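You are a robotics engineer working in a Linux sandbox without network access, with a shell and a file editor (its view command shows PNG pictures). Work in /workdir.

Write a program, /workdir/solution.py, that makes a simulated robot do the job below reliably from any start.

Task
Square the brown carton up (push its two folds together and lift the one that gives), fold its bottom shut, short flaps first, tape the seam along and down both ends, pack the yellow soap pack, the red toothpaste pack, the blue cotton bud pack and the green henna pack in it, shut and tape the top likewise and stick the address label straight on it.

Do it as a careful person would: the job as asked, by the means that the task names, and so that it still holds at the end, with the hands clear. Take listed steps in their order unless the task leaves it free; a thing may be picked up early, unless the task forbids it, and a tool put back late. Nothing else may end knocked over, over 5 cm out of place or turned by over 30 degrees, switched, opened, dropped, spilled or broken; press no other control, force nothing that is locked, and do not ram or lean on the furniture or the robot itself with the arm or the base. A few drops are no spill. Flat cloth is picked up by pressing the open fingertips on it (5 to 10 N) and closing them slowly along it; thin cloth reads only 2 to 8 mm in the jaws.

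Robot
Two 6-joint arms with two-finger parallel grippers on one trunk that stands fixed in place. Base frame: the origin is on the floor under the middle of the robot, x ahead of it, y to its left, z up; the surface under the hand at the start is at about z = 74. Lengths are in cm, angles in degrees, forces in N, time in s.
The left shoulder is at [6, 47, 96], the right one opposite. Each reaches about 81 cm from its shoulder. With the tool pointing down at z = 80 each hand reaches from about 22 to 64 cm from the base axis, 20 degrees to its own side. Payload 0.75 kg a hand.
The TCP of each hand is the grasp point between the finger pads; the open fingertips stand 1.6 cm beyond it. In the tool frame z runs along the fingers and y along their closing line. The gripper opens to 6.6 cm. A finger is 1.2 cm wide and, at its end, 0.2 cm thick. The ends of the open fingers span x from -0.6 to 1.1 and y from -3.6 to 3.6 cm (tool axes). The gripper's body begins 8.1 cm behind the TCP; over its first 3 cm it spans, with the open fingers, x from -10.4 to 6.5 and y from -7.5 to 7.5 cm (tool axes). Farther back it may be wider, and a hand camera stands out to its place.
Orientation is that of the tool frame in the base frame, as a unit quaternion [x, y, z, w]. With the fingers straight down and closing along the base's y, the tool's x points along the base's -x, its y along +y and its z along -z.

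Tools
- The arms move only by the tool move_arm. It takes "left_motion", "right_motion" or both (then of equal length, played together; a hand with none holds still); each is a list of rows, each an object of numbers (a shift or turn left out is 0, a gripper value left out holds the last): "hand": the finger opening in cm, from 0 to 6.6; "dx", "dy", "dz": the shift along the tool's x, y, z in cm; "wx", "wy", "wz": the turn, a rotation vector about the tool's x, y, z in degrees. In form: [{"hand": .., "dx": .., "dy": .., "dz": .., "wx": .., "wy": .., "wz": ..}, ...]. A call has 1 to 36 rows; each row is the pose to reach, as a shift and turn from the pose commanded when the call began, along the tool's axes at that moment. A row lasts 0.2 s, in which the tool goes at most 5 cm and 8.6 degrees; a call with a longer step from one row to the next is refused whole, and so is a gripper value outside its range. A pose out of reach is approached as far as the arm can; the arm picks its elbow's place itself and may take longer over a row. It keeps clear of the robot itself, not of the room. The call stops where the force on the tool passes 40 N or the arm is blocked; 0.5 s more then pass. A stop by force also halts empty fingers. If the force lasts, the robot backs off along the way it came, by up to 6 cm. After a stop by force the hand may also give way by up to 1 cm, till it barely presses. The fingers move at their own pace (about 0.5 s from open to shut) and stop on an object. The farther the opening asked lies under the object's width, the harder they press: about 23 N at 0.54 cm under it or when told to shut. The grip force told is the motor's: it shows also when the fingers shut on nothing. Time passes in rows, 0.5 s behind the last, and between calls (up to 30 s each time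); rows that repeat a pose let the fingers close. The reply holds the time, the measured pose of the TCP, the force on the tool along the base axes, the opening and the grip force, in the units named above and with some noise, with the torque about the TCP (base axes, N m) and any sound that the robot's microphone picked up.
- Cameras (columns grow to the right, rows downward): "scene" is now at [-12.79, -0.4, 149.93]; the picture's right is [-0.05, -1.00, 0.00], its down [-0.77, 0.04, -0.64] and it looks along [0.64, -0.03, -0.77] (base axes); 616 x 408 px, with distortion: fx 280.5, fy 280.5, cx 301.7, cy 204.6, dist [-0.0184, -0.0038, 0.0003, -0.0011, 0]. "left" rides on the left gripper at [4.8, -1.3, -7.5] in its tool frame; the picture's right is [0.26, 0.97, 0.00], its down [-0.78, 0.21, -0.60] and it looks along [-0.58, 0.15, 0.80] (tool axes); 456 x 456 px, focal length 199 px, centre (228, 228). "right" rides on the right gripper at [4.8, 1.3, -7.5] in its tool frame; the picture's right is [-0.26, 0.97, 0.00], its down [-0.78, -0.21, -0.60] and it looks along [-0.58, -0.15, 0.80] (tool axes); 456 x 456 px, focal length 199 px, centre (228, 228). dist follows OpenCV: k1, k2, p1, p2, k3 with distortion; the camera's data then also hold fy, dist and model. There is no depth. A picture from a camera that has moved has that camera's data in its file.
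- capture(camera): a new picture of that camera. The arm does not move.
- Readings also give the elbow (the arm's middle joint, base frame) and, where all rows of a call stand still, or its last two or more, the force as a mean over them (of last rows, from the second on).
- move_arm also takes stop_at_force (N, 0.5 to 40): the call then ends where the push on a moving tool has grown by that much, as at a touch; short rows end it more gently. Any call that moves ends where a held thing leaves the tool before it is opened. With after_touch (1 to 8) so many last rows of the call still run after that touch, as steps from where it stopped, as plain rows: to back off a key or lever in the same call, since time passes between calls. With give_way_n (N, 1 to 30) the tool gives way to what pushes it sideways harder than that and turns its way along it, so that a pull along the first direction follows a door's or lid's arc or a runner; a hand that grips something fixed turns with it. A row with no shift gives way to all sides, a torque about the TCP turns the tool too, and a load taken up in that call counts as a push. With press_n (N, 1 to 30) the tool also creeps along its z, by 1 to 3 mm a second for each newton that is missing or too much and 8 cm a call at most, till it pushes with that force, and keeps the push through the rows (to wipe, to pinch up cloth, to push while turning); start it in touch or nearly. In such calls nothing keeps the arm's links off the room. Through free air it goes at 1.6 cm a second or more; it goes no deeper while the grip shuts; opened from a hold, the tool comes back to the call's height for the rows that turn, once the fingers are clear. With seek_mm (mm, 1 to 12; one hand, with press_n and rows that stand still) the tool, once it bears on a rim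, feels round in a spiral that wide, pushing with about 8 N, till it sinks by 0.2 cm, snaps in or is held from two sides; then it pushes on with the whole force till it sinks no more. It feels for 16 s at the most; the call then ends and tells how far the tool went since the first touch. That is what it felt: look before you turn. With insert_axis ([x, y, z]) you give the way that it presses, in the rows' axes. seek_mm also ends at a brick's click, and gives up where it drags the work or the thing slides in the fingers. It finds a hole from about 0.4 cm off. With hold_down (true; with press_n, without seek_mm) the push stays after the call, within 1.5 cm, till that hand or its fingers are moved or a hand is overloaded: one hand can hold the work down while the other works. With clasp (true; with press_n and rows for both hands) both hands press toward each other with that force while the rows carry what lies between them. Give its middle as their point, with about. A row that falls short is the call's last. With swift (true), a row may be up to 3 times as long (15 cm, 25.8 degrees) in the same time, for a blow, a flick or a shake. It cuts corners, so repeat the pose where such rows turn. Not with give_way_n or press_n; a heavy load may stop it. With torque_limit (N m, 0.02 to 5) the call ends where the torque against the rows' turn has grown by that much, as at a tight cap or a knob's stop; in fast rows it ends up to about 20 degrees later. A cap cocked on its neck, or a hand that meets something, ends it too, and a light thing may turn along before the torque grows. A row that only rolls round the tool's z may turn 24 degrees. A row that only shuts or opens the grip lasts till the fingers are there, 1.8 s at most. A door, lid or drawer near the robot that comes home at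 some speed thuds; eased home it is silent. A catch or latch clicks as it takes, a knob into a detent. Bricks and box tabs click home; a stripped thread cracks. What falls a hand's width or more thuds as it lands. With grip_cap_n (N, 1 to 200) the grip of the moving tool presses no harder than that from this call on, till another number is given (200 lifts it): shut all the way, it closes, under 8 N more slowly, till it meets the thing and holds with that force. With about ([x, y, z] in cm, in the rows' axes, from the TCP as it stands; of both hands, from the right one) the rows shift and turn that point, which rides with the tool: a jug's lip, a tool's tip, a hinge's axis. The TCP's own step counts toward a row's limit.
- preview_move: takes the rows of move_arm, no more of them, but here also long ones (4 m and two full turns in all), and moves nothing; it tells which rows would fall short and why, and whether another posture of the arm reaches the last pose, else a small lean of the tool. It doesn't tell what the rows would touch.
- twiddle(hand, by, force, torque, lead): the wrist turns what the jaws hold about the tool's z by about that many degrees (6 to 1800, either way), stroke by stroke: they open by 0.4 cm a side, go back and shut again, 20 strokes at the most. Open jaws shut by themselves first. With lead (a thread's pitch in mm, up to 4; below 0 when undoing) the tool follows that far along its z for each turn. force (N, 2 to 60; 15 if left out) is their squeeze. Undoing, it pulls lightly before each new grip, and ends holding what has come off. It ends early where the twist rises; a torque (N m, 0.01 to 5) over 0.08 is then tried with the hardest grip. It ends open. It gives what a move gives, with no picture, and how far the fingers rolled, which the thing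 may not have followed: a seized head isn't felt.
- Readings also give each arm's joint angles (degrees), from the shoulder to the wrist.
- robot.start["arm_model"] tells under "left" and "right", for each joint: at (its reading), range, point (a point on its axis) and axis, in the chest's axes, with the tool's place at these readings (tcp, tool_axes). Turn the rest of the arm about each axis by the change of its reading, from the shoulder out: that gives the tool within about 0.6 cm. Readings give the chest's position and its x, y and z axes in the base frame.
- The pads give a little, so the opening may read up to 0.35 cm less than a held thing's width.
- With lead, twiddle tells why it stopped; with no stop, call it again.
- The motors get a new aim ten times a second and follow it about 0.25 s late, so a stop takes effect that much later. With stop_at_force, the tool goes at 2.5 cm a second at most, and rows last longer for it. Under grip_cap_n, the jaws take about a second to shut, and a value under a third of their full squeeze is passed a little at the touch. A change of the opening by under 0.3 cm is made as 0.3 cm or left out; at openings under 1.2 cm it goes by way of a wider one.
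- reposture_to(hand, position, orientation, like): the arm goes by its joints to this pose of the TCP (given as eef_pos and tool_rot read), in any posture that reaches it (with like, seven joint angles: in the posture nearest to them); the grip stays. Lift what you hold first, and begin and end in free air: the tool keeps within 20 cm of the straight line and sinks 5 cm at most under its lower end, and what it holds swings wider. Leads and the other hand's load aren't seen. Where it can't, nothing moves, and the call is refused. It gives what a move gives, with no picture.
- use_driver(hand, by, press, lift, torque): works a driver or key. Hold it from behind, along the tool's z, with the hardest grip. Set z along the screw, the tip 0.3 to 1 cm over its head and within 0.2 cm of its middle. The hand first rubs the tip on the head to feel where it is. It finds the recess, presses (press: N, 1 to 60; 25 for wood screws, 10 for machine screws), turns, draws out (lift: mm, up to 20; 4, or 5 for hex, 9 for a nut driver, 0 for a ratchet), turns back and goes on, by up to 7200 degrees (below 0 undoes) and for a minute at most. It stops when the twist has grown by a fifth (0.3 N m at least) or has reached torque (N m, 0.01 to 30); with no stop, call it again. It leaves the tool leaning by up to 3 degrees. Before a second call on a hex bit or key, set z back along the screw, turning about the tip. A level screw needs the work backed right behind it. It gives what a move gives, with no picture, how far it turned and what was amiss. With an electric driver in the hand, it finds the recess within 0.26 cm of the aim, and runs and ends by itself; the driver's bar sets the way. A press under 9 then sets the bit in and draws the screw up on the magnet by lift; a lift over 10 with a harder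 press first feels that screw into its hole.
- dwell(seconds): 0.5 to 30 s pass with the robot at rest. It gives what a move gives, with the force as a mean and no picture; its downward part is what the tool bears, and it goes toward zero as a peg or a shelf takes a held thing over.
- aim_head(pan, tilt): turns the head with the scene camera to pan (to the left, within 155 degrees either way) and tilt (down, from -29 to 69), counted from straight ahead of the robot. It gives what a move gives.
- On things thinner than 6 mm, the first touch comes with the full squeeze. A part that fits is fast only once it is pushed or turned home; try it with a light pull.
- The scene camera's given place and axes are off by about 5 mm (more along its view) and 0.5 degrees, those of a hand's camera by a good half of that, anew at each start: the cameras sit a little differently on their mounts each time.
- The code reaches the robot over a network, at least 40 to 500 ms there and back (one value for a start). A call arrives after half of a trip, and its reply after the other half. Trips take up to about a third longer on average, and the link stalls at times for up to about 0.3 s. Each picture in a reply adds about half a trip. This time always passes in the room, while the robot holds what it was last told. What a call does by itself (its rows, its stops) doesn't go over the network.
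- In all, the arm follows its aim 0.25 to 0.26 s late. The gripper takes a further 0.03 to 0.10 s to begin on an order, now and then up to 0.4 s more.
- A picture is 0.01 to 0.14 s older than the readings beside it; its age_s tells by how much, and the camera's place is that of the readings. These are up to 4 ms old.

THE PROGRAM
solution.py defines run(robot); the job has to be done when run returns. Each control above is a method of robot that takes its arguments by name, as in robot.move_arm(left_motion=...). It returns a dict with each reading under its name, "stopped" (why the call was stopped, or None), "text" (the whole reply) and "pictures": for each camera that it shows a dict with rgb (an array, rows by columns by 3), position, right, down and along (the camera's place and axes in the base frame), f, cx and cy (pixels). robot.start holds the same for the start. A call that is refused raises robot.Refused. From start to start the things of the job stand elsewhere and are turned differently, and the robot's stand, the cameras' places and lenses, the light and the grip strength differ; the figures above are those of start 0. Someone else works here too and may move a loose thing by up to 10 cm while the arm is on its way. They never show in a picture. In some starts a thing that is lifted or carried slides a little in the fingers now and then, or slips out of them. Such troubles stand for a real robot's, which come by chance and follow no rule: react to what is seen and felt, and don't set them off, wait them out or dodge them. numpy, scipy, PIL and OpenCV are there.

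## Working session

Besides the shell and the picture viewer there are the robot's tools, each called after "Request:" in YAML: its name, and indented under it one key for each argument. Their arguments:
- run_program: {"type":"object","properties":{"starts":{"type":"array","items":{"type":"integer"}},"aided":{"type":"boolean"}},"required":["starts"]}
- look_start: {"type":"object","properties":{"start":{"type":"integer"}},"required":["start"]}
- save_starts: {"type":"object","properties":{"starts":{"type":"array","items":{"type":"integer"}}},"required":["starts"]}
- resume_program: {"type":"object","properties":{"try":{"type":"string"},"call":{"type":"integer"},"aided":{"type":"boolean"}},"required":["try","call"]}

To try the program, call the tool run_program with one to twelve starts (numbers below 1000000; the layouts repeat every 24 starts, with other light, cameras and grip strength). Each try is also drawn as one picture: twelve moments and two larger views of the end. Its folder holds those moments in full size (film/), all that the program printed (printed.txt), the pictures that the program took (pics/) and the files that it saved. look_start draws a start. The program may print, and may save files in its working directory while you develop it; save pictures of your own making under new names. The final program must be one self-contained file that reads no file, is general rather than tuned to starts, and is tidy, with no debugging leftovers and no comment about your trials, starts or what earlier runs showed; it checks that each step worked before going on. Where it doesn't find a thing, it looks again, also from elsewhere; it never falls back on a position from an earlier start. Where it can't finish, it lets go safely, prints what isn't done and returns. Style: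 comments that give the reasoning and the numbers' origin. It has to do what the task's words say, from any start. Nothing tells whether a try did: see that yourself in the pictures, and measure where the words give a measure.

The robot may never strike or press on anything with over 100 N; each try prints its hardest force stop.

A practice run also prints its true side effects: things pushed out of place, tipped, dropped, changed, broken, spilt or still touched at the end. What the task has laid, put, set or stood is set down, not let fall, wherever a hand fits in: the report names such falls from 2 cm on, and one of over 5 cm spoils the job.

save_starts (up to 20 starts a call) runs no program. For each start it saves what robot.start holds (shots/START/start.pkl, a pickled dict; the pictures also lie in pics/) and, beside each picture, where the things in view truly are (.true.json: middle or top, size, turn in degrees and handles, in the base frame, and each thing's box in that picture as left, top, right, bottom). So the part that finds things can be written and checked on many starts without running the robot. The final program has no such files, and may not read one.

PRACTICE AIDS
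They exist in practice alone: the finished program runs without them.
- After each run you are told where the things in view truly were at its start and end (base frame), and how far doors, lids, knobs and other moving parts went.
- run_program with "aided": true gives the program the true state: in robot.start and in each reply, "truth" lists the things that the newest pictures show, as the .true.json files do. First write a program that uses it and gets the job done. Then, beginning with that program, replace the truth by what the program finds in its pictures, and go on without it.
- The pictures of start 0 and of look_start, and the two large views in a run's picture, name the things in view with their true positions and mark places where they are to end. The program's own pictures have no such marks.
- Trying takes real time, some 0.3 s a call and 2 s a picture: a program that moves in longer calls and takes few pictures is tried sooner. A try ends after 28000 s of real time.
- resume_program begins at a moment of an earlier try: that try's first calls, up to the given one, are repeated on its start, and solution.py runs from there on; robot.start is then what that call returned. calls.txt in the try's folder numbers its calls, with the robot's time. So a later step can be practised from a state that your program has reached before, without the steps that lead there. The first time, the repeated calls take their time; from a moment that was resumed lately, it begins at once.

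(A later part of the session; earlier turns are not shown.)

```bash
cd /workdir; cat src/model.py src/eyes.py
```

```text
# ---------------------------------------------------------------- the carton

TABLE = 74.0
CARD = 0.35                          # the card's thickness; the creases lie on its inner face
LENGTH, WIDTH = 22.0, 15.0           # inside
RIM_LONG, RIM_SHORT = 4.8, 4.42      # from the walls' middle to the creases of the long and short flaps
FLAP = 7.5
LYING, INVERTED, UPRIGHT = "lying", "bottom up", "upright"


class Carton:
    """Where the carton is and how it is folded. u runs along its long walls, n to the left of that.
    corner: the angle between its walls. flaps: the upper near, far, left and right flap, in degrees
    inward from straight up. Lying, x and y are the middle of the wall on the table."""

    def __init__(self, stance, x, y, yaw, corner=90.0, flaps=(0, 0, 0, 0)):
        self.stance, self.x, self.y, self.yaw, self.corner, self.flaps = stance, x, y, yaw, corner, tuple(flaps)
        self.u, self.n = heading(yaw), heading(yaw + 90)
        if stance == LYING:
            self.rise = self.u * cos(corner) + UP * sin(corner)
            self.centre = vec(x, y, TABLE + CARD) + WIDTH / 2 * self.rise
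        else:
            self.centre = vec(x, y, TABLE + RIM_LONG + (FLAP if stance == INVERTED else 0.25))
        self.top = self.centre + (RIM_LONG + CARD) * UP

    def but(self, **changes):
        fields = dict(stance=self.stance, x=self.x, y=self.y, yaw=self.yaw, corner=self.corner, flaps=self.flaps)
        return Carton(**{**fields, **changes})

    def between(self, other, k):
        return self.but(**{f: getattr(self, f) + k * (getattr(other, f) - getattr(self, f)) for f in ("x", "y", "yaw")})

    def near(self, other, cm, degrees):
        return math.hypot(self.x - other.x, self.y - other.y) < cm and abs(self.yaw - other.yaw) < degrees

    def on_flap(self, which, angle, radius):
        """A point on the outer face of an upper flap at that angle, and the face's normal."""
        inward = (self.u, -self.u, -self.n, self.n)[which]
        half, rim = (LENGTH / 2, RIM_SHORT) if which in (NEAR, FAR) else (WIDTH / 2, RIM_LONG)
        normal = UP * sin(angle) - inward * cos(angle)
        along = UP * cos(angle) + inward * sin(angle)
        return self.centre - half * inward + rim * UP + radius * along + CARD * normal, normal

    def panels(self):
        """The middle plane of each wall and its upper and lower flap, as rows of (corner, edge, edge)."""
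        if self.stance == LYING:
            across, up = self.rise, -self.n
            outward = (self.rise @ self.u * UP - self.rise[2] * self.u, UP)
        else:
            across, up = heading(self.yaw + self.corner), UP
            outward = (heading(self.yaw + self.corner + 90), self.n)
        lower = 90 if self.stance == UPRIGHT else 0
        walls = ((-LENGTH / 2 * self.u, across, WIDTH, outward[0], RIM_SHORT),
                 (LENGTH / 2 * self.u, across, WIDTH, -outward[0], RIM_SHORT),
                 (WIDTH / 2 * across, self.u, LENGTH, outward[1], RIM_LONG),
                 (-WIDTH / 2 * across, self.u, LENGTH, -outward[1], RIM_LONG))
        rows = []
        for (middle, run, span, out, rim), upper in zip(walls, self.flaps):
            middle = self.centre + middle
            # The walls reach 0.1 cm past the creases, and the slots take 0.37 cm off each side of a flap.
            rows.append((middle - (span / 2 + 0.1) * run - rim * up + CARD / 2 * out, (span + 0.2) * run, 2 * rim * up))
            for way, angle in ((up, upper), (-up, lower)):
                corner = middle - (span / 2 - 0.37) * run + rim * way + CARD / 2 * (out * cos(angle) + way * sin(angle))
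                rows.append((corner, (span - 0.74) * run, FLAP * (way * cos(angle) - out * sin(angle))))
        return np.array(rows)

    def corners(self):
        panels = self.panels()
        return panels[:, None, 0] + np.array([(0, 0), (1, 0), (1, 1), (0, 1)]) @ panels[:, 1:]


NEAR, FAR, LEFT, RIGHT = range(4)


# ---------------------------------------------------------------- the other things

BOARD = TABLE + 0.8                  # the packs and the tape gun lie on boards
# Length, width, height and colour.
PACKS = {"soap": (8.5, 5.2, 3.2, "yellow"), "toothpaste": (13.5, 3.8, 3.2, "red"),
         "cotton buds": (8.0, 5.0, 3.6, "blue"), "henna": (10.0, 5.0, 3.4, "green")}
LABEL, FEEDER = (11.4, 7.6), 82.3    # the label's size, and its height on the feeder


def block(centre, *size):
    return np.add(centre, np.array([(a, b, c) for a in (-0.5, 0.5) for b in (-0.5, 0.5) for c in (-0.5, 0.5)]) * size)


def drum(x, y, radius, *heights):
    return np.array([(x + radius * cos(a), y + radius * sin(a), z) for z in heights for a in range(0, 360, 10)])


# The tape gun's frame, as it lies: x from the handle to the nose, y toward the roll, z up.
GUN_HALF = 2.9
ROLL, HUB = drum(3.6, 1, 5.3, -2.5, 2.5), drum(3.6, 1, 3.7, 2.6)
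HANDLE = block((-8.8, -1.8, 0), 13, 2.2, 3)
ROLLER = vec(13.85, -4.75, 0)


# ---------------------------------------------------------------- seeing

# Colours against the table's white, as measured in the pictures: log red/green, log green/blue, their
# spread, and the least and greatest brightness.
PALETTE = {"white": (0, 0, 0.05, 0.36, 9), "dark": (-0.03, -0.04, 0.08, 0, 0.33),
           "card": (0.2, 0.29, 0.045, 0.12, 0.7), "board": (0.09, 0.23, 0.035, 0.4, 9),
           "tape": (0.4, 0.72, 0.1, 0.12, 9), "red": (0.95, 0.08, 0.22, 0.08, 9),
           "yellow": (0.15, 0.88, 0.12, 0.25, 9), "green": (-0.5, 0.5, 0.2, 0.1, 9), "blue": (-0.5, -0.33, 0.16, 0.2, 9)}


class View:
    """A picture and its camera. white: the table's colour in that camera; found here if not given."""

    def __init__(self, picture, white=None):
        self.origin = vec(*picture["position"])
        self.axes = np.array([picture[k] for k in ("right", "down", "along")], float).T
        self.focal = vec(picture["f"], picture.get("fy", picture["f"]))
        self.middle = vec(picture["cx"], picture["cy"])
        self.dist = vec(*picture.get("dist", (0,) * 5))
        rgb = cv2.GaussianBlur(np.asarray(picture["rgb"], np.float32), (0, 0), 0.7)
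        if white is None:
            table = sample(rgb, self.pixels(np.mgrid[36:66, -28:22, TABLE:TABLE + 1].reshape(3, -1).T))
            white = np.median(table[table.min(1) >= np.percentile(table.min(1), 88)], axis=0)
        self.white = white
        self.rgb = rgb / np.float32(white)
        self.bright = self.rgb.mean(2)
        r, g, b = np.log(self.rgb + 0.02).transpose(2, 0, 1)
        grain = (0.012 / (self.rgb[..., 1] + 0.02)) ** 2
        odds = {}
        for name, (rg, gb, spread, least, most) in PALETTE.items():
            outside = np.maximum(0, np.maximum(least - self.bright, self.bright - most))
            variance = spread ** 2 + grain
            odds[name] = np.exp(-((r - g - rg) ** 2 + (g - b - gb) ** 2) / (2 * variance) - (outside / 0.05) ** 2) / variance
        total = sum(odds.values()) + 0.01
        self.share = {name: (odd / total).astype(np.float32) for name, odd in odds.items()}

    def pixels(self, points):
        local = (points - self.origin) @ self.axes
        flat = local[..., :2] / np.maximum(local[..., 2:], 0.5)
        k1, k2, p1, p2, _ = self.dist
        r2 = np.minimum((flat ** 2).sum(-1, keepdims=True), 3)
        slant = p1 * flat[..., 1:] + p2 * flat[..., :1]
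        return (flat * (1 + k1 * r2 + k2 * r2 ** 2 + 2 * slant) + r2 * vec(p2, p1)) * self.focal + self.middle

    def on_level(self, pixel, z):
        """Roughly the point at the height z that a pixel shows."""
        ray = self.axes @ np.r_[(pixel - self.middle) / self.focal, 1]
        return self.origin + ray * (z - self.origin[2]) / ray[2]

    def moved(self, origin, axes):
        other = copy.copy(self)
        other.origin, other.axes = origin, axes
        return other

    def evidence(self, **weights):
        return sum(np.float32(weight) * self.share[name] for name, weight in weights.items())


def sample(image, pixels):
    at = np.float32(pixels).reshape(len(pixels), -1, 2)
    return cv2.remap(image, at, None, cv2.INTER_LINEAR).reshape(pixels.shape[:-1] + image.shape[2:])


def climb(score, start, steps, rounds=2):
    """The values near start with the highest score. steps: how far off each may well be."""
    best, steps = vec(*start), vec(*steps)
    for k in range(rounds):
        corners = np.vstack([np.zeros(len(best)), np.eye(len(best)) * (-0.5) ** k])
        found = minimize(lambda z: -score(best + z * steps), corners[0], method="Nelder-Mead",
                         options=dict(initial_simplex=corners, xatol=0.02, fatol=1e9, maxfev=70 * len(best)))
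        best = best + found.x * steps
    return best


class Window:
    """The part of a view round some points, enlarged so that a fraction of a pixel counts."""

    def __init__(self, view, points, margin, zoom, *maps):
        self.view, self.zoom = view, zoom
        at, size = view.pixels(points.reshape(-1, 3)), view.bright.shape[::-1]
        self.low = np.clip(at.min(0) - margin, 0, np.subtract(size, 4)).astype(int)
        (x0, y0), (x1, y1) = self.low, np.clip(at.max(0) + margin, self.low + 4, size).astype(int)
        self.maps = [cv2.resize(image[y0:y1, x0:x1], None, fx=zoom, fy=zoom) for image in maps]

    def paint(self, parts, numbers=None):
        """Which of the convex parts, each given by its corners, covers each pixel; later ones lie on top."""
        canvas = np.zeros(self.maps[0].shape, np.uint8)
        for corners, number in zip(parts, numbers or [1] * len(parts)):
            at = (self.view.pixels(corners) - self.low + 0.5) * self.zoom - 0.5
            cv2.fillConvexPoly(canvas, cv2.convexHull(np.int32(at * 16)), number, shift=4)
        return canvas

    def score(self, parts, numbers=None):
        """The evidence under the parts, in pixels of the picture. A part's number tells its map, from 1 on."""
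        canvas = self.paint(parts, numbers)
        return sum(cv2.mean(image, mask)[0] * cv2.countNonZero(mask) for image, mask in
                   ((image, np.uint8(canvas == k + 1)) for k, image in enumerate(self.maps))) / self.zoom ** 2


def outline(view, parts, inside, reach, spacing=6):
    """Looks for the true outline of convex parts within reach pixels of where they are thought to be. Gives
    points on the parts' outline, where each is seen, and the outline's normal there. inside: a map that
    is 1 on the thing, -1 on what may lie round it and 0 on what may hide it."""
    points, normals = [], []
    for corners in parts:
        at = view.pixels(corners)
        ring = cv2.convexHull(np.float32(at), returnPoints=False)[:, 0]
        for a, b in zip(ring, np.roll(ring, -1)):
            n = min(round(np.linalg.norm(at[b] - at[a]) / spacing), 100)
            points += [corners[a] + (corners[b] - corners[a]) * (k + 0.5) / n for k in range(n)]
            normals += [unit((at[b] - at[a])[::-1] * (1, -1)) for _ in range(n)]
    points, normals = np.reshape(points, (-1, 3)), np.reshape(normals, (-1, 2))
    at = view.pixels(points)
    window = Window(view, points, 9999, 2, inside)
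    beyond = sample(window.paint(parts), 2 * (at + 1.2 * normals) + 0.5) == 0
    steps = np.arange(-reach - 3, reach + 3.1, 0.5)
    lines = at[:, None] + steps[:, None] * normals[:, None]
    colour, belongs = sample(view.rgb, lines), sample(inside, lines)
    # Each place on a line is judged by the colours 2 px to either side, and then set on the steepest change.
    clear = np.minimum(belongs[:, :-8], -belongs[:, 8:])
    slope = np.linalg.norm(colour[:, 5:-3] - colour[:, 3:-5], axis=2)
    merit = (clear > 0.4) * slope * np.exp(-0.5 * (steps[4:-4] / reach) ** 2)
    best = merit[:, 2:-2].argmax(1)[:, None] + np.arange(5)
    weights = np.take_along_axis(slope, best, 1) ** 3 + 1e-12
    shift = (steps[4:-4][best] * weights).sum(1) / weights.sum(1)
    found = beyond & (merit[:, 2:-2].max(1) > 0)
    return points[found], (at + shift[:, None] * normals)[found], normals[found]


class CartonFinder:
    """Fits the carton's panels to a scene picture: they must cover what has the card's colour, and their
    visible edges must lie on steps in brightness."""

    # Of each wall and its two flaps; an edge that two panels share counts half for each.
    SHARES = np.tile([0.5, 0.5, 0.5, 0.5] + 2 * [0.5, 1, 1, 1], 4)[:, None]

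    def __init__(self, view, clutter=None, dark=-0.3):
        self.view = view
        # The card's inner face has the colour of the packs' board, so it counts once the board is known as clutter.
        self.card = view.evidence(card=1, white=-1, board=-0.3 if clutter is None else 1, dark=dark)
        if clutter is not None:
            self.card[clutter] = np.minimum(self.card[clutter], 0)
        shade = np.log(view.bright + 0.03)
        self.slope = np.dstack([cv2.Sobel(shade, -1, *way) / 8 for way in ((1, 0), (0, 1))])

    def edges(self, panels):
        corner, a, b = panels.transpose(1, 0, 2)
        starts, runs = np.stack([corner, corner + b, corner, corner + a], 1), np.stack([a, a, b, b], 1)
        points = (starts[:, :, None] + runs[:, :, None] * np.linspace(0.05, 0.95, 12)[:, None]).reshape(-1, 3)
        # A point is hidden where the ray to it passes through a panel well in front of it.
        normal = np.cross(a, b)
        inverse = np.linalg.inv(np.stack([a, b, normal / np.linalg.norm(normal, axis=1, keepdims=True)], 1))
        eye, rays = (self.view.origin - corner)[:, None] @ inverse, (points - self.view.origin) @ inverse
        way = -eye[..., 2] / rays[..., 2]
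        hit = np.abs(eye[..., :2] + way[..., None] * rays[..., :2] - 0.5).max(-1) < 0.5
        seen = ~(hit & (way < 0.992)).any(0).reshape(-1, 12)
        at = self.view.pixels(points).reshape(-1, 12, 2)
        run = (at[:, -1] - at[:, 0]) / 11
        length = np.linalg.norm(run, axis=1, keepdims=True) + 1e-6
        step = np.abs(sample(self.slope, at) @ (run[:, ::-1] * (1, -1) / length)[..., None])[..., 0]
        # The edges of a panel that is seen edge-on fall together, and must not claim the same step again.
        facing = np.repeat(np.clip(np.abs(eye[..., 2]) / 14, 0.2, 1), 4)[:, None]
        return (self.SHARES * facing * seen * length * (step / (step + 0.04) - 0.3)).sum()

    def fit(self, expected, loose=(), rough=False):
        """The carton that fits best near the expected one, and its score. loose: the flaps that may have moved."""
        window = Window(self.view, expected.corners(), 60, 1 if rough else 2, self.card)
        lying = expected.stance == LYING

        def build(values):
            x, y, yaw, corner, *flaps = values
            return expected.but(x=x, y=y, yaw=yaw, corner=np.clip(corner, 2, 135), flaps=flaps)

        def score(values, edges=4):
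            box = build(values)
            # What can't be seen stays as expected.
            doubt = np.abs(np.subtract(box.flaps, expected.flaps)).sum() + (0 if lying else 4 * abs(box.corner - expected.corner))
            return window.score(box.corners()) + (edges and edges * self.edges(box.panels())) - 0.8 * doubt

        def adjust(values, which, steps, **how):
            def changed(part):
                result = values.copy()
                result[which] = part
                return result
            return changed(climb(lambda part: score(changed(part), **how), values[which], steps, 1))

        values = vec(expected.x, expected.y, expected.yaw, expected.corner, *expected.flaps)
        values = adjust(values, [0, 1, 2], (3, 3, 10), edges=0)
        for reach in () if rough else (3, 1, 0.5):
            for k in loose:
                values = max((np.r_[values[:4 + k], angle, values[5 + k:]] for angle in (values[4 + k], *range(-75, 120, 6))), key=score)
                values = adjust(values, [4 + k], [3])
            values = adjust(values, [0, 1, 2, 3], reach * vec(0.5, 0.5, 2, 6 if lying else 1.5))
        return build(values), score(values)

    def search(self, *kinds):
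        """The best fit to any of these kinds of carton, wherever it is."""
        count, _, stats, middles = cv2.connectedComponentsWithStats(np.uint8(cv2.blur(self.card, (9, 9)) > 0.3))
        # Of the card-coloured patches, the carton is the largest over the table in front of the robot.
        places = [self.view.on_level(middle, TABLE + 3) for middle in middles]
        patches = [k for k in range(1, count) if 15 < places[k][0] < 70 and abs(places[k][1]) < 32]
        if not patches:
            raise Trouble("the carton is not to be seen")
        middle = middles[max(patches, key=lambda k: stats[k, cv2.CC_STAT_AREA])]
        guesses = []
        for kind in kinds:
            if kind.stance == LYING:
                shapes = [kind.but(corner=corner) for corner in (2, 28, 60, 90)]
            else:
                shapes = [kind] + [kind.but(flaps=(*kind.flaps[:2], angle, angle)) for angle in (-48, -8, 54)]
            for shape in shapes:
                for by in (0, -30, 30, -65, 65):
                    guess = shape.but(yaw=shape.yaw + by)
                    shift = self.view.on_level(middle, guess.centre[2]) - guess.centre
                    guesses.append(self.fit(guess.but(x=guess.x + shift[0], y=guess.y + shift[1]), rough=True))
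        fits = []
        for stance in {kind.stance for kind in kinds}:
            best = sorted((fit for fit in guesses if fit[0].stance == stance), key=lambda fit: -fit[1])[:4]
            fits += [self.fit(guess, () if stance == LYING else (LEFT, RIGHT, NEAR, FAR)) for guess, _ in best]
        return max(fits, key=lambda fit: fit[1])

    def misfit(self, box):
        """The share of the carton's outline that is not card, plus the card round it that it leaves out."""
        corners = box.corners()
        window = Window(self.view, corners, 15, 1, self.card)
        covered, card = window.paint(corners) > 0, window.maps[0]
        return (np.maximum(card, 0)[~covered].sum() + np.maximum(-card - 0.3, 0)[covered].sum()) / max(covered.sum(), 1)


def spot(view, image, z, size, xs, ys, yaws):
    """Where a patch of that size at the height z stands out best from its surroundings: x, y, yaw and by how much."""
    cells = np.mgrid[xs[0]:xs[1]:0.3, ys[0]:ys[1]:0.3, z:z + 1][..., 0].transpose(1, 2, 0)
    plan = sample(image, view.pixels(cells))
    around = np.mgrid[-12:12.1:0.3, -12:12.1:0.3].transpose(1, 2, 0)
    found = []
    for yaw in yaws:
        out = (np.abs(around @ turn(UP, yaw)[:2, :2]) - np.divide(size, 2)).max(2)
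        inner, ring = out < 0, (out > 0.15 * size[1]) & (out < 2 + 0.15 * size[1])
        response = cv2.filter2D(plan, -1, inner / inner.sum() - 1.5 * ring / ring.sum(), borderType=cv2.BORDER_CONSTANT)
        best = np.unravel_index(response.argmax(), response.shape)
        found.append((*cells[best][:2], yaw, response[best]))
    return max(found, key=lambda place: place[3])


def lay(view, parts, maps, centre, yaw, numbers=None, leeway=1.5):
    """Shifts and turns a thing on its level until its parts lie on their colours. Gives its middle, its
    direction, and the mean evidence under it."""
    def placed(values):
        return [part @ turn(UP, values[2]).T + vec(*values[:2], centre[2]) for part in parts]
    start = vec(*centre[:2], yaw)
    scale = view.focal[0] / np.linalg.norm(centre - view.origin)
    window = Window(view, np.concatenate(placed(start)), 4 * leeway * scale, 3 if scale < 6 else 1, *maps)
    best = climb(lambda values: window.score(placed(values), numbers), start, leeway * vec(1, 1, 7))
    area = cv2.countNonZero(window.paint(placed(best))) / window.zoom ** 2
    return vec(*best[:2], centre[2]), best[2], window.score(placed(best), numbers) / max(area, 1)


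class Eyes:
    def __init__(self, arms):
        self.arms = arms
        self.white = {}
        self.clutter = None
        # How each camera truly sits against what is told of it: shift and turn, a hand's in its tool frame.
        self.error = {camera: np.zeros(6) for camera in ("scene", *SIDE)}
        self.mount = {}
        for side in SIDE:
            (p, R), picture = arms.reading(side), arms.last["pictures"][side]
            self.mount[side] = R.T @ (picture["position"] - p), R.T @ np.transpose([picture[k] for k in ("right", "down", "along")])

    def shot(self, camera):
        """A picture with the camera's place as told, and for a hand the joint readings that go with it."""
        view = View(self.arms.picture(camera), self.white.get(camera))
        self.white[camera] = view.white
        if camera == "scene":
            return camera, view, None
        origin, axes = self.mount[camera]
        R = view.axes @ axes.T
        return camera, view, self.arms.angles(camera, (view.origin - R @ origin, R))

    def placed(self, shot, error, offset):
        camera, view, angles = shot
        shift, swing = error[camera][:3], rotation(error[camera][3:])
        if camera == "scene":
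            return view.moved(view.origin + shift, swing @ view.axes)
        (p, R, _), (origin, axes) = arm_chain(camera, angles + offset[camera]), self.mount[camera]
        return view.moved(p + R @ (origin + shift), R @ swing @ axes)

    def view(self, camera="scene"):
        return self.placed(self.shot(camera), self.error, self.arms.offset)

    def calibrate(self, shots, box):
        """Finds the joints' offsets and the cameras' errors with which the flat carton's outline fits all
        the pictures at once. Returns the share of the outline that then fits to a pixel."""
        # What each unknown may well be: the carton's place, three cameras' errors, two arms' offsets.
        spread = np.r_[2, 2, 2, [0.35] * 3, [0.35] * 3, 2 * [0.3, 0.3, 0.6, 0.3, 0.3, 0.3], 2 * [1, 0.5, 0.5, 3, 3, 3]]
        middle = box.corners().mean((0, 1))

        def unpack(x):
            return dict(zip(self.error, x[3:21].reshape(3, 6))), dict(zip(SIDE, x[21:].reshape(2, 6)))

        def views(x):
            # Moving the cameras against the carton comes to the same as moving the carton.
            back = turn(UP, -x[2])
            placed = [self.placed(shot, *unpack(x)) for shot in shots]
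            return [view.moved(middle + back @ (view.origin - middle - vec(*x[:2], 0)), back @ view.axes) for view in placed]

        def misses(x):
            return np.concatenate([((view.pixels(points) - seen) * normals).sum(1) for view, (points, seen, normals) in zip(views(x), found)])

        x = np.zeros(len(spread))
        for reach in (25, 12, 5, 3):
            found = [outline(view, box.corners(), view.evidence(card=1, board=1, white=-1), reach) for view in views(x)]
            noise = max(1.5, reach / 3)
            x = least_squares(lambda x: np.r_[np.arcsinh(3 * misses(x) / noise) / 3, x / spread], x, x_scale=spread, max_nfev=6).x
        self.error, offset = unpack(x)
        for side in SIDE:
            self.arms.correct(side, offset[side])
        return np.mean(np.abs(misses(x)) < 1)

    # ------------------------------------------------------------ the carton

    def flat_carton(self):
        """Finds the carton as it lies at first, and notes all else that has a colour as clutter."""
        view = self.view()
        finder = CartonFinder(view)
        box, _ = finder.search(Carton(LYING, 40, 0, -90, corner=2))
        own = Window(view, box.centre, 9999, 1, view.bright).paint(box.corners())
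        coloured = np.uint8(view.evidence(white=1, dark=1) < 0.5)
        self.clutter = cv2.dilate(coloured, np.ones((5, 5))) > cv2.dilate(own, np.ones((7, 7)))
        return box

    def carton(self, expected, loose=(), *others):
        """The carton, as expected or, if that fits badly, anywhere and perhaps like one of the others."""
        self.latest = self.view()
        finder = CartonFinder(self.latest, self.clutter)
        fit = finder.fit(expected, loose)
        if finder.misfit(fit[0]) > 0.045:
            wider = finder.search(expected, *others)
            if wider[1] > fit[1] + 100:
                fit = wider
        return fit[0]

    def still_there(self, box):
        """The hands are in the picture, so only a clearly better fit elsewhere counts as a move."""
        view = self.view()
        finder = CartonFinder(view, self.clutter, dark=0)
        found, _ = finder.fit(box, rough=True)
        window = Window(view, box.corners(), 60, 1, finder.card)
        return found.near(box, 0.8, 3) or window.score(found.corners()) < window.score(box.corners()) + 200

    def table_edge(self):
        """Where the bright table top begins, ahead of the robot."""
        view = self.view()
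        xs, ys = np.arange(18, 50, 0.25), np.arange(-30, 25)
        at = view.pixels(np.stack(np.broadcast_arrays(xs, ys[:, None], TABLE), 2))
        bright = sample(view.bright * view.share["white"], at)
        # Its front face shows about half as bright.
        top = cv2.erode(np.uint8(bright > 0.7), np.ones((1, 5)), anchor=(0, 0))
        first = xs[top.argmax(1)][top.any(1)]
        return np.percentile(first, 30) if len(first) else xs[0]

    # ------------------------------------------------------------ the other things

    def pack(self, name, edge, near=None):
        """A pack's middle, direction and size as it lies. near: where the left hand's camera is to look for it."""
        *size, colour = PACKS[name]
        view = self.view("left" if near else "scene")
        own = view.evidence(**{colour: 1}) + (colour == "yellow") * 0.6 * view.share["tape"]
        # Its white band tells nothing, as the table is white too.
        image = own - view.evidence(board=1, card=0.7, white=0.1, **{other[3]: 0.5 for other in PACKS.values() if other[3] != colour})
        if near:
            centre, yaw, size = near
        else:
            x, y, yaw, _ = spot(view, own, BOARD + size[2] - 0.7, size[:2], (edge, edge + 39), (-22, 60), range(-60, 120, 15))
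            centre = vec(x, y, BOARD + size[2] / 2)
        centre, yaw, fit = lay(view, [block(0, *size)], [image], centre, yaw)
        return (centre, yaw, size) if fit > 0.3 else None

    def gun(self, near=None):
        """The lying tape gun's middle and direction. near: where the right hand's camera is to look for it."""
        view = self.view("right" if near else "scene")
        plain = view.evidence(white=1, dark=0.5, card=0.5, board=0.5)
        maps = view.evidence(tape=1, yellow=1) - plain - view.share["red"], view.share["red"] - plain - view.share["tape"]
        if near:
            guesses = [near]
        else:
            x, y, _, _ = spot(view, view.evidence(tape=1, red=1), BOARD + 5, (10, 10), (20, 75), (-65, 10), [0])
            guesses = [(vec(x, y, BOARD + GUN_HALF) - turn(UP, yaw) @ level(ROLL.mean(0)), yaw) for yaw in range(-90, 91, 30)]
        centre, yaw, fit = max((lay(view, [ROLL, HUB, HANDLE], maps, *guess, [1, 2, 2]) for guess in guesses), key=lambda fit: fit[2])
        return (centre, yaw) if fit > 0.5 else None

    def label(self, near=None):
        """The label's middle and direction on its feeder. near: where the right hand's camera is to look for it."""
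        view = self.view("right" if near else "scene")
        paper = np.clip((view.bright - 0.35) / 0.25, 0, 1) * view.share["white"]
        if near:
            centre, yaw = near
        else:
            x, y, yaw, _ = spot(view, paper, FEEDER, LABEL, (25, 75), (-68, -25), range(-30, 31, 10))
            centre = vec(x, y, FEEDER)
        centre, yaw, fit = lay(view, [block(0, *LABEL, 0)], [2 * paper - 1], centre, yaw, leeway=0.7)
        return (centre, yaw) if fit > 0.3 else None
```

```bash
cd /workdir; sed -n 1,360p src/job.py
```

```text
# ---------------------------------------------------------------- the job

TIP = vec(0.25, 0, 1.6)              # the middle of the fingers' ends, in the tool frame
NO_FORCE = vec(0, 0, 0)
STIFFNESS = vec(50, 260, 230, 60, 150, 10)      # of the joints in N m/rad, from their lag under known loads
PARK = {side: (vec(40, 46 * SIDE[side], 104), aim(0, 65)) for side in SIDE}    # clear of the scene camera's view
GUN_GRIP = vec(-4.5, -1.8, -0.3)
END = LENGTH / 2 + CARD + 1.5        # from the carton's middle to the roller's on an end wall
OWN_FLAP = {"left": LEFT, "right": RIGHT}


def crease_torque(angle, rest):
    """N cm that bend a long flap from its rest to that angle: friction, then a spring that yields after 27 degrees."""
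    return 6 + 1.2 * min(angle - rest, 0.28 * angle + 19.4)


def together(steps):
    """A list of {side: pose} as {side: list of poses}."""
    return {side: [step[side] for step in steps] for side in steps[0]}


def within_reach(side, points, R, axis, most=45, spare=3.0):
    """R turned about the axis by the least angle that brings all fingertip points well within reach."""
    def to_spare(deg):
        Q = turn(axis, deg) @ R
        return min(arm_postures(side, p - Q @ TIP, Q)[1] for p in points)
    angles = sorted(range(-most, most + 1), key=abs)
    return turn(axis, next((a for a in angles if to_spare(a) >= spare), None) or
                (0 if to_spare(0) >= spare else max(angles, key=to_spare))) @ R


def gun_axes(along, pitch):
    """The gun's axes when it is drawn toward that azimuth, its handle raised by pitch ahead of the roller."""
    d = heading(along)
    x, y = -cos(pitch) * d - sin(pitch) * UP, -sin(pitch) * d + cos(pitch) * UP
    return np.column_stack([x, y, np.cross(x, y)])


class Job:
    def __init__(self, robot):
        self.robot = robot
        self.arms = Arms(robot)
        self.eyes = Eyes(self.arms)
        self.box = None

    # ------------------------------------------------------------ moving

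    def touch(self, side, point, R, force=NO_FORCE, grip=None, at=TIP):
        """The command that puts a point of the hand there and lets it push with that force. The force
        readings are mostly friction, but the joints are springs, so a force is a known lead of the command."""
        q = posture(side, point - R @ at, R, near=self.arms.joints(side), margin=-10)
        J = jacobian(side, q)
        torque = (J[:3].T @ force + J[3:].T @ np.cross(R @ at, force)) / 100
        return (*arm_chain(side, q + np.degrees(torque / STIFFNESS))[:2], grip)

    def where(self, side, at=TIP):
        p, R = self.arms.pose(side)
        return p + R @ at

    def go(self, **how):
        why = self.arms.go(**how)
        if why:
            raise Trouble(why)

    def travel(self, **how):
        why = self.arms.travel(**how)
        if why:
            raise Trouble(why)

    def shifted(self, side, by, grip=None):
        return self.arms.cmd[side][0] + by, self.arms.cmd[side][1], grip

    def off(self, side, *moves, grip=None):
        """Waypoints that ease a pressing hand back to where it is, and move it on from there."""
        p, R = self.arms.pose(side)
        return [(p + by, R, grip) for by in (0, *moves)]

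    def settle(self, side, within=0.15):
        """Brings a free hand the last millimetres to where it is meant to be."""
        for _ in range(2):
            if np.linalg.norm(self.arms.pose(side)[0] - self.arms.cmd[side][0]) > within:
                self.arms.trim(side)
                self.go(step=1, **{side: self.arms.cmd[side]})

    def jaws(self, side, opening, rows=3):
        self.go(step=1, hold=rows - 1, **{side: (*self.arms.cmd[side], opening)})

    def park(self, *sides):
        self.travel(**{side: PARK[side] for side in sides or SIDE})

    def look(self, expected=None):
        self.box = self.eyes.carton(expected or self.box)
        return self.box

    def confirm(self):
        """Someone may have moved the carton while the hands were on their way."""
        if not self.eyes.still_there(self.box):
            raise Trouble("the carton has been moved")

    def attempts(self, what, done, step, tries=3):
        """Repeats a step until the picture after it shows it done."""
        for attempt in range(tries):
            if done():
                return
            try:
                step(attempt)
            except Trouble as trouble:
                print(f"{what}: {trouble}")
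                self.withdraw()
                self.look()
        if not done():
            raise Trouble(f"{what} did not work")

    def withdraw(self):
        """Lets go of the carton, backs each hand off upward and parks it."""
        for side in SIDE:
            p, R = self.arms.pose(side)
            if p[2] < 101:
                self.arms.go(step=1, hold=2, **{side: (p, R, 3 if 0.3 < self.arms.opening(side) < 3 else None)})
                back = p - 4 * R[:, 2] + 2 * UP
                self.arms.go(**{side: [(back, R), (vec(back[0], back[1] + 4 * SIDE[side], max(back[2], 101)), R)]})
            self.arms.travel(**{side: PARK[side]})

    # ------------------------------------------------------------ the steps

    def survey(self):
        self.arms.last = self.robot.aim_head(pan=0, tilt=48)
        self.park()
        self.eyes.learn_room()
        for x, y, z in ((35, 15, 85), (50, 6, 90)):
            self.travel(**{side: self.touch(side, vec(x, s * y - 5, z), aim(-65 * s, 25, 90 * s), grip=0) for side, s in SIDE.items()})
            self.eyes.sight_fingertips()
        self.park()
        edge, packs_side = self.eyes.survey()
        # The hands press on the carton 7.5 cm from its middle, and that point must lie over the table.
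        # Nearer than 39 cm, the hand cameras would meet the robot's own platform.
        x = max(39.0, edge + 8)
        far = x - 39
        # The left hand needs 7 cm between its fold and the packs; the gun leaves little room on the right.
        self.flat_place = Carton(LYING, max(34.0, edge + 7), min(packs_side - 18.2, 5), -90, corner=2)
        self.stand_place = Carton(INVERTED, x, -5, -90)
        # The gun reaches both end walls only with the carton to the right, its far end turned right too.
        self.tape_place = dict(x=x, y=-11 - 0.2 * far, yaw=-32 - 0.8 * far)
        # The left hand reaches down into the carton only if it stands near the middle.
        self.pack_place = dict(x=x, y=-2.5 + 0.75 * far, yaw=-20)
        # The right wrist bends far enough to lay the label only if the seam points straight ahead.
        self.label_place = dict(x=42.5, y=-8, yaw=0)
        self.box = self.eyes.flat_carton()

    def square_up(self):
        def step(attempt):
            if self.box.corner > 12:
                return self.overbend()
            if not self.box.near(self.flat_place, 1.2, 4):
                self.slide_flat()
            if self.box.corner <= 12 and self.box.near(self.flat_place, 2.5, 10):
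                self.lift_fold(attempt)
        self.attempts("squaring the carton up", lambda: self.box.corner > 83, step, tries=6)

    def slide_flat(self):
        """Draws the flat carton to where the hands have room beside both its folds."""
        def hands(box, height, force, lead=NO_FORCE):
            middle = vec(box.x, box.y, TABLE) + WIDTH / 2 * box.u
            poses = {}
            for side, s in SIDE.items():
                point = middle - s * 12 * box.u + (1.1 - 0.05 * s + height) * UP
                R = aim(box.yaw + 90 - 90 * s, dips[side])
                poses[side] = self.touch(side, point, R, lead - force * UP, 5)
            return poses
        dips = {}
        for side, s in SIDE.items():
            point = vec(self.box.x, self.box.y, TABLE + 6) + (WIDTH / 2 - s * 12) * self.box.u
            R = within_reach(side, [point], aim(self.box.yaw + 90 - 90 * s, 80), self.box.n, most=30)
            dips[side] = math.degrees(math.atan2(-R[2, 2], s * R[:, 2] @ self.box.u))
        start, goal = self.box, self.flat_place
        self.travel(**hands(start, 5, 0))
        self.confirm()
        self.go(step=0.7, **hands(start, 0, 4))
        # The drag on the table is about 1.5 N for each hand.
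        lead = 1.5 * unit(level(goal.centre - start.centre))
        self.go(step=1, swing=3, **together([hands(start.between(goal, k), 0, 4, lead) for k in (0.5, 1)]))
        self.go(step=1.5, **{side: self.off(side, 9 * UP) for side in SIDE})
        self.park()
        self.look(goal)

    def lift_fold(self, attempt):
        """Pushes the two folds together and lifts the right one. The left fingers make a ramp, the right
        ones stand nearly upright: an overhang on the left or a ramp on the right would lock the carton flat."""
        box = self.box
        u = box.u
        left_fold = vec(box.x, box.y, TABLE) - LENGTH / 2 * u
        right_fold = left_fold + (LENGTH + WIDTH) * u
        ramp = aim(box.yaw, 61 - attempt, -90)
        hook = lambda dip: aim(box.yaw + 180, dip, 90)

        def outside(height, gap=1.2, dip=76):
            return dict(left=self.touch("left", left_fold - gap * u + height * UP, aim(box.yaw, dip, -90), grip=0),
                        right=self.touch("right", right_fold + 1.2 * u + height * UP, hook(76), grip=0))
        self.travel(**outside(5))
        self.confirm()
        self.go(step=0.7, **outside(0.1))
        # Only at the fold is there room to lean the left hand toward the packs.
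        self.go(step=0.7, left=[outside(0.1, 0.2, 70)["left"], outside(0, 0.2, 61 - attempt)["left"]])
        stop, fold = left_fold - 0.2 * u, right_fold + 0.2 * u
        stop[2], fold[2] = self.where("left")[2], self.where("right")[2]
        harder = 1 + 0.1 * attempt
        self.go(step=0.6, left=[self.touch("left", stop, ramp, f * harder * u - 5 * UP) for f in (3, 13)],
                right=[self.touch("right", fold, hook(76), -f * harder * u + up * UP) for f, up in ((3, 0), (13, 3))])
        stop, fold = self.where("left"), self.where("right")
        # The push that the creases need falls fast as the carton opens.
        for angle, push, dip in ((6, 13, 76), (10, 11, 74), (16, 7, 72), (25, 4, 70), (40, 3, 70), (60, 2, 70), (74, 2, 70)):
            point = (fold + WIDTH * ((cos(angle) - 1) * u + (sin(angle) - sin(2)) * UP)
                     - 1.5 * np.clip((angle - 25) / 35, 0, 1) * UP)
            self.go(step=1, swing=5, left=self.touch("left", stop, ramp, harder * push * u - 4 * UP),
                    right=self.touch("right", point, hook(dip), -harder * push * u + (4 if angle < 45 else 1) * UP))
        self.jaws("right", 0, 10)
        self.go(step=1, right=self.shifted("right", 9 * u))
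        self.go(step=2, left=self.off("left", -2 * u + 3 * UP, -4 * u + 14 * UP),
                right=[self.shifted("right", 2 * u + UP), self.shifted("right", 3 * u + 8 * UP)])
        self.park()
        self.look(box.but(corner=27))

    def overbend(self):
        """The creases spring back by about 44 degrees, so the carton is bent on to their stop at 135.
        The raised fold rides between the open right fingers, and the left ones keep the carton from sliding."""
        box = self.box
        u = box.u
        foot = vec(box.x, box.y, TABLE + CARD) - LENGTH / 2 * u
        room = np.clip(foot[1] - 1.5, 0, 11)

        def fold(angle, shift):
            return (foot + (LENGTH + shift) * u + WIDTH * (cos(angle) * u + sin(angle) * UP)
                    + CARD * (UP + math.tan(math.radians(min(angle, 100) / 2)) * u))

        def stop(shift, dip, gap=0.0, height=0.7, force=2):
            return self.touch("left", foot + (shift - 0.6 - gap) * u + height * UP, aim(box.yaw, dip, -90), force * u, 0)

        R = aim(box.yaw + 180, 55, 90)
        dip = np.interp(box.corner, (45, 90), (61, 45))
        beside = lambda depth: self.touch("right", fold(box.corner, 0) + depth * R[:, 2], R, grip=6)
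        self.travel(then=dict(left=[stop(0, dip), stop(room, 52), stop(room, 45)]), left=stop(0, dip, 2, 12, 0), right=beside(-8))
        self.confirm()
        self.go(step=1.5, left=[stop(0, dip, 1.2, 0.8, 0), stop(0, dip, 0, 0.7, 0)], right=[beside(-2), beside(2.5)])
        for angle, share, left_dip, dip, press in ((box.corner + 6, 0, dip, 55, 0), (45, 0.2, 61, 55, 0), (60, 0.5, 60, 55, 1),
                                                   (75, 0.8, 54, 55, 3), (90, 1, 45, 55, 5), (96, 1, 45, 55, 6),
                                                   (105, 1, 0, 55, 6), (120, 1, 0, 60, 4), (139, 1, 0, 70, 2),
                                                   (115, 1, 0, 60, 0), (90, 1, 0, 55, 0)):
            if left_dip and angle < box.corner + 6:
                continue
            if angle == 105:
                self.go(step=1.5, left=[self.shifted("left", -6 * u + 3 * UP), self.shifted("left", -12 * u + 16 * UP)])
            # With the jaws 4 cm open, the fold touches the upper finger and the wall the lower one's end.
            R = aim(box.yaw + 180, dip, 90)
            wall = max(angle, dip)
            point = (fold(angle, share * room) - 4 * cos(dip) / sin(wall) * (cos(wall) * u + sin(wall) * UP)
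                     + 2 * (cos(dip) * UP - sin(dip) * u))
            force = (2 * (cos(angle) * UP - sin(angle) * u) + (1 * UP if angle < 70 else 0)
                     - press * (cos(angle) * u + sin(angle) * UP if angle < 125 else UP))
            hands = dict(right=self.touch("right", point, R, force, 4))
            if left_dip:
                hands["left"] = stop(share * room, left_dip)
            self.go(step=1, swing=5, hold=25 if angle == 139 else 0, **hands)
        self.go(step=1.5, right=self.shifted("right", 8 * u + 6 * UP))
        self.park()
        self.look(box.but(x=box.x + room * u[0], y=box.y + room * u[1], corner=91))

    def stand_up(self):
        """Clasps the end walls and turns the carton bottom up: the two left fingers turn it, and it pivots
        on the closed right ones."""
        def step(attempt):
            start, goal = self.box, self.stand_place.but(corner=self.box.corner)

            def hands(k, force, gap=0.0, lift=0.0):
                yaw = start.yaw + k * (goal.yaw - start.yaw)
                u = heading(yaw)
                v, n = (turn(u, -90 * k) @ w for w in (heading(yaw + 90), UP))
                c = start.centre + k * (goal.centre - start.centre)
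                c[2] = TABLE + (WIDTH / 2 + CARD) * cos(90 * k) + (RIM_LONG + FLAP) * sin(90 * k) + lift
                turning = np.column_stack([v, n, u]) @ turn([0, 1, 0], 20 * k)
                return dict(left=self.touch("left", c - (11.8 + gap) * u + 2 * n, turning, force * u, 6.6),
                            right=self.touch("right", c + (11.8 + gap) * u + 2 * n, aim(yaw + 180, 30), -force * u, 0))
            # The clasp creeps about 2 cm under the carton's weight, hence the 4 cm of lift.
            way = together([hands(k, 8, lift=4) for k in np.linspace(0, 1, 10)])
            self.travel(then=way, **hands(0, 0, 3, 9))
            self.confirm()
            self.go(**hands(0, 0, 2.2))
            self.go(step=1, **hands(0, 8))
            self.go(step=1.5, swing=5, **way)
            self.go(step=0.7, **hands(1, 8))
            self.go(step=1, **hands(1, 0, 3))
            self.go(**hands(1, 0, 8, 10))
            self.park()
            self.look(goal)
        self.attempts("standing the carton up", lambda: self.box.stance == INVERTED, step)

    def straddle(self, box, side, out, height, grip, lean=0):
        """A hand pointing down over an end wall, one finger inside it and one outside. It stands left of
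        the middle, so that its camera fits between the long flaps, and leans toward its own shoulder."""
        R = turn(box.u, -SIDE[side] * lean) @ frame_zy(-UP, -box.u)
        point = box.centre - SIDE[side] * (11.2 + out) * box.u + (RIM_SHORT + height) * UP + 2.4 * box.n
        return self.touch(side, point, R, grip=grip)

    # Out from the wall and up from its rim: the inner finger sweeps the flap in and then down.
    SWEEP = ((5.5, 5), (2, 4.6), (0, 3), (-0.3, 0.5), (0, -2.2))

    def fold_bottom_short_flaps(self):
        """Pinches each short flap flat against its wall, and slides the carton to the taping place in that
        grip. The flaps then spring back to under level; any higher, the long ones would jam on their edges."""
        def step(attempt):
            start, goal = self.box, self.box.but(**self.tape_place)
            hands = lambda k, *how: {side: self.straddle(start.between(goal, k), side, *how) for side in SIDE}
            way = together([hands(k, 0, -2.2, 0.6) for k in np.linspace(0, 1, 8)])
            self.travel(then=way, **hands(0, 7, 9, 6.6))
            self.confirm()
            self.go(step=1, **together([hands(0, out, height, 6.6) for out, height in self.SWEEP]))
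            self.go(hold=2, **hands(0, 0, -2.2, 0.6))
            self.go(step=1, swing=4, hold=10, **way)
            self.go(step=1.5, **together([hands(1, 0, -2.2, grip) for grip in (2, 4, 6)] + [hands(1, 0, 2.5, 6, 10)]))
            self.go(**hands(1, 1, 12, 6, 32))
            self.park()
            self.look(goal.but(flaps=(106, 106, 0, 0)))
        self.attempts("folding the short flaps", lambda: min(self.box.flaps[:2]) > 80, step)

    def shift_to(self, place):
        """Slides the carton to that place, clasped by its long walls. The right hand is open, and its two
        fingers set the carton's direction."""
        def step(attempt):
            start, goal = self.box, self.box.but(**place)
            overhang = FLAP * sin(max(0, -min(start.flaps[2:])))
            # Low, to pass under flaps that are spread; else steep, so that the hand camera clears the gun.
            height, dip = (1.3, 28) if overhang > 2 else (0 if start.stance == INVERTED else 2.3, 40)

            def hands(k, force, gap=0.0, lift=0.0):
                box = start.between(goal, k)
                middle, out = box.centre + (height + lift) * UP, (8.25 + gap) * box.n
                return dict(left=self.touch("left", middle + out, aim(box.yaw - 60, min(dip, 33)), -force * box.n, 0),
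                            right=self.touch("right", middle - out, aim(box.yaw + 90, dip), force * box.n, 6.6))
            way = together([hands(k, 8) for k in np.linspace(0, 1, 7)])
            self.travel(then=way, **hands(0, 0, 3.5 + overhang, 11 + 4 * (start.stance == INVERTED)))
            self.confirm()
            self.go(**together([hands(0, 0, 3 + overhang), hands(0, 0, 2.5)]))
            self.go(step=1, **hands(0, 8))
            self.go(step=1.5, swing=4, **way)
            self.go(step=1, **hands(1, 0, 3))
            self.go(**together([hands(1, 0, 3 + overhang, 1), hands(1, 0, 3.5 + overhang, 12)]))
            self.park()
            self.look(goal)
        self.attempts("moving the carton", lambda: self.box.near(self.box.but(**place), 2.5, 6), step)

    def on_long_flap(self, side, angle, push=1.0, gap=0.0):
        """Closed fingers near the edge of the long flap on the hand's own side, with that share of the
        push that the crease needs."""
        box = self.box
        rest = box.flaps[OWN_FLAP[side]]
        angle = max(angle, rest)
        point, normal = box.on_flap(OWN_FLAP[side], angle, 5.8)
        R = aim(box.yaw - 90 * SIDE[side] + (25 if side == "left" else 5), np.interp(angle, (-50, 0, 90), (20, 30, 42)))
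        # A fingertip is 1.7 cm wide, so its corner touches first.
```

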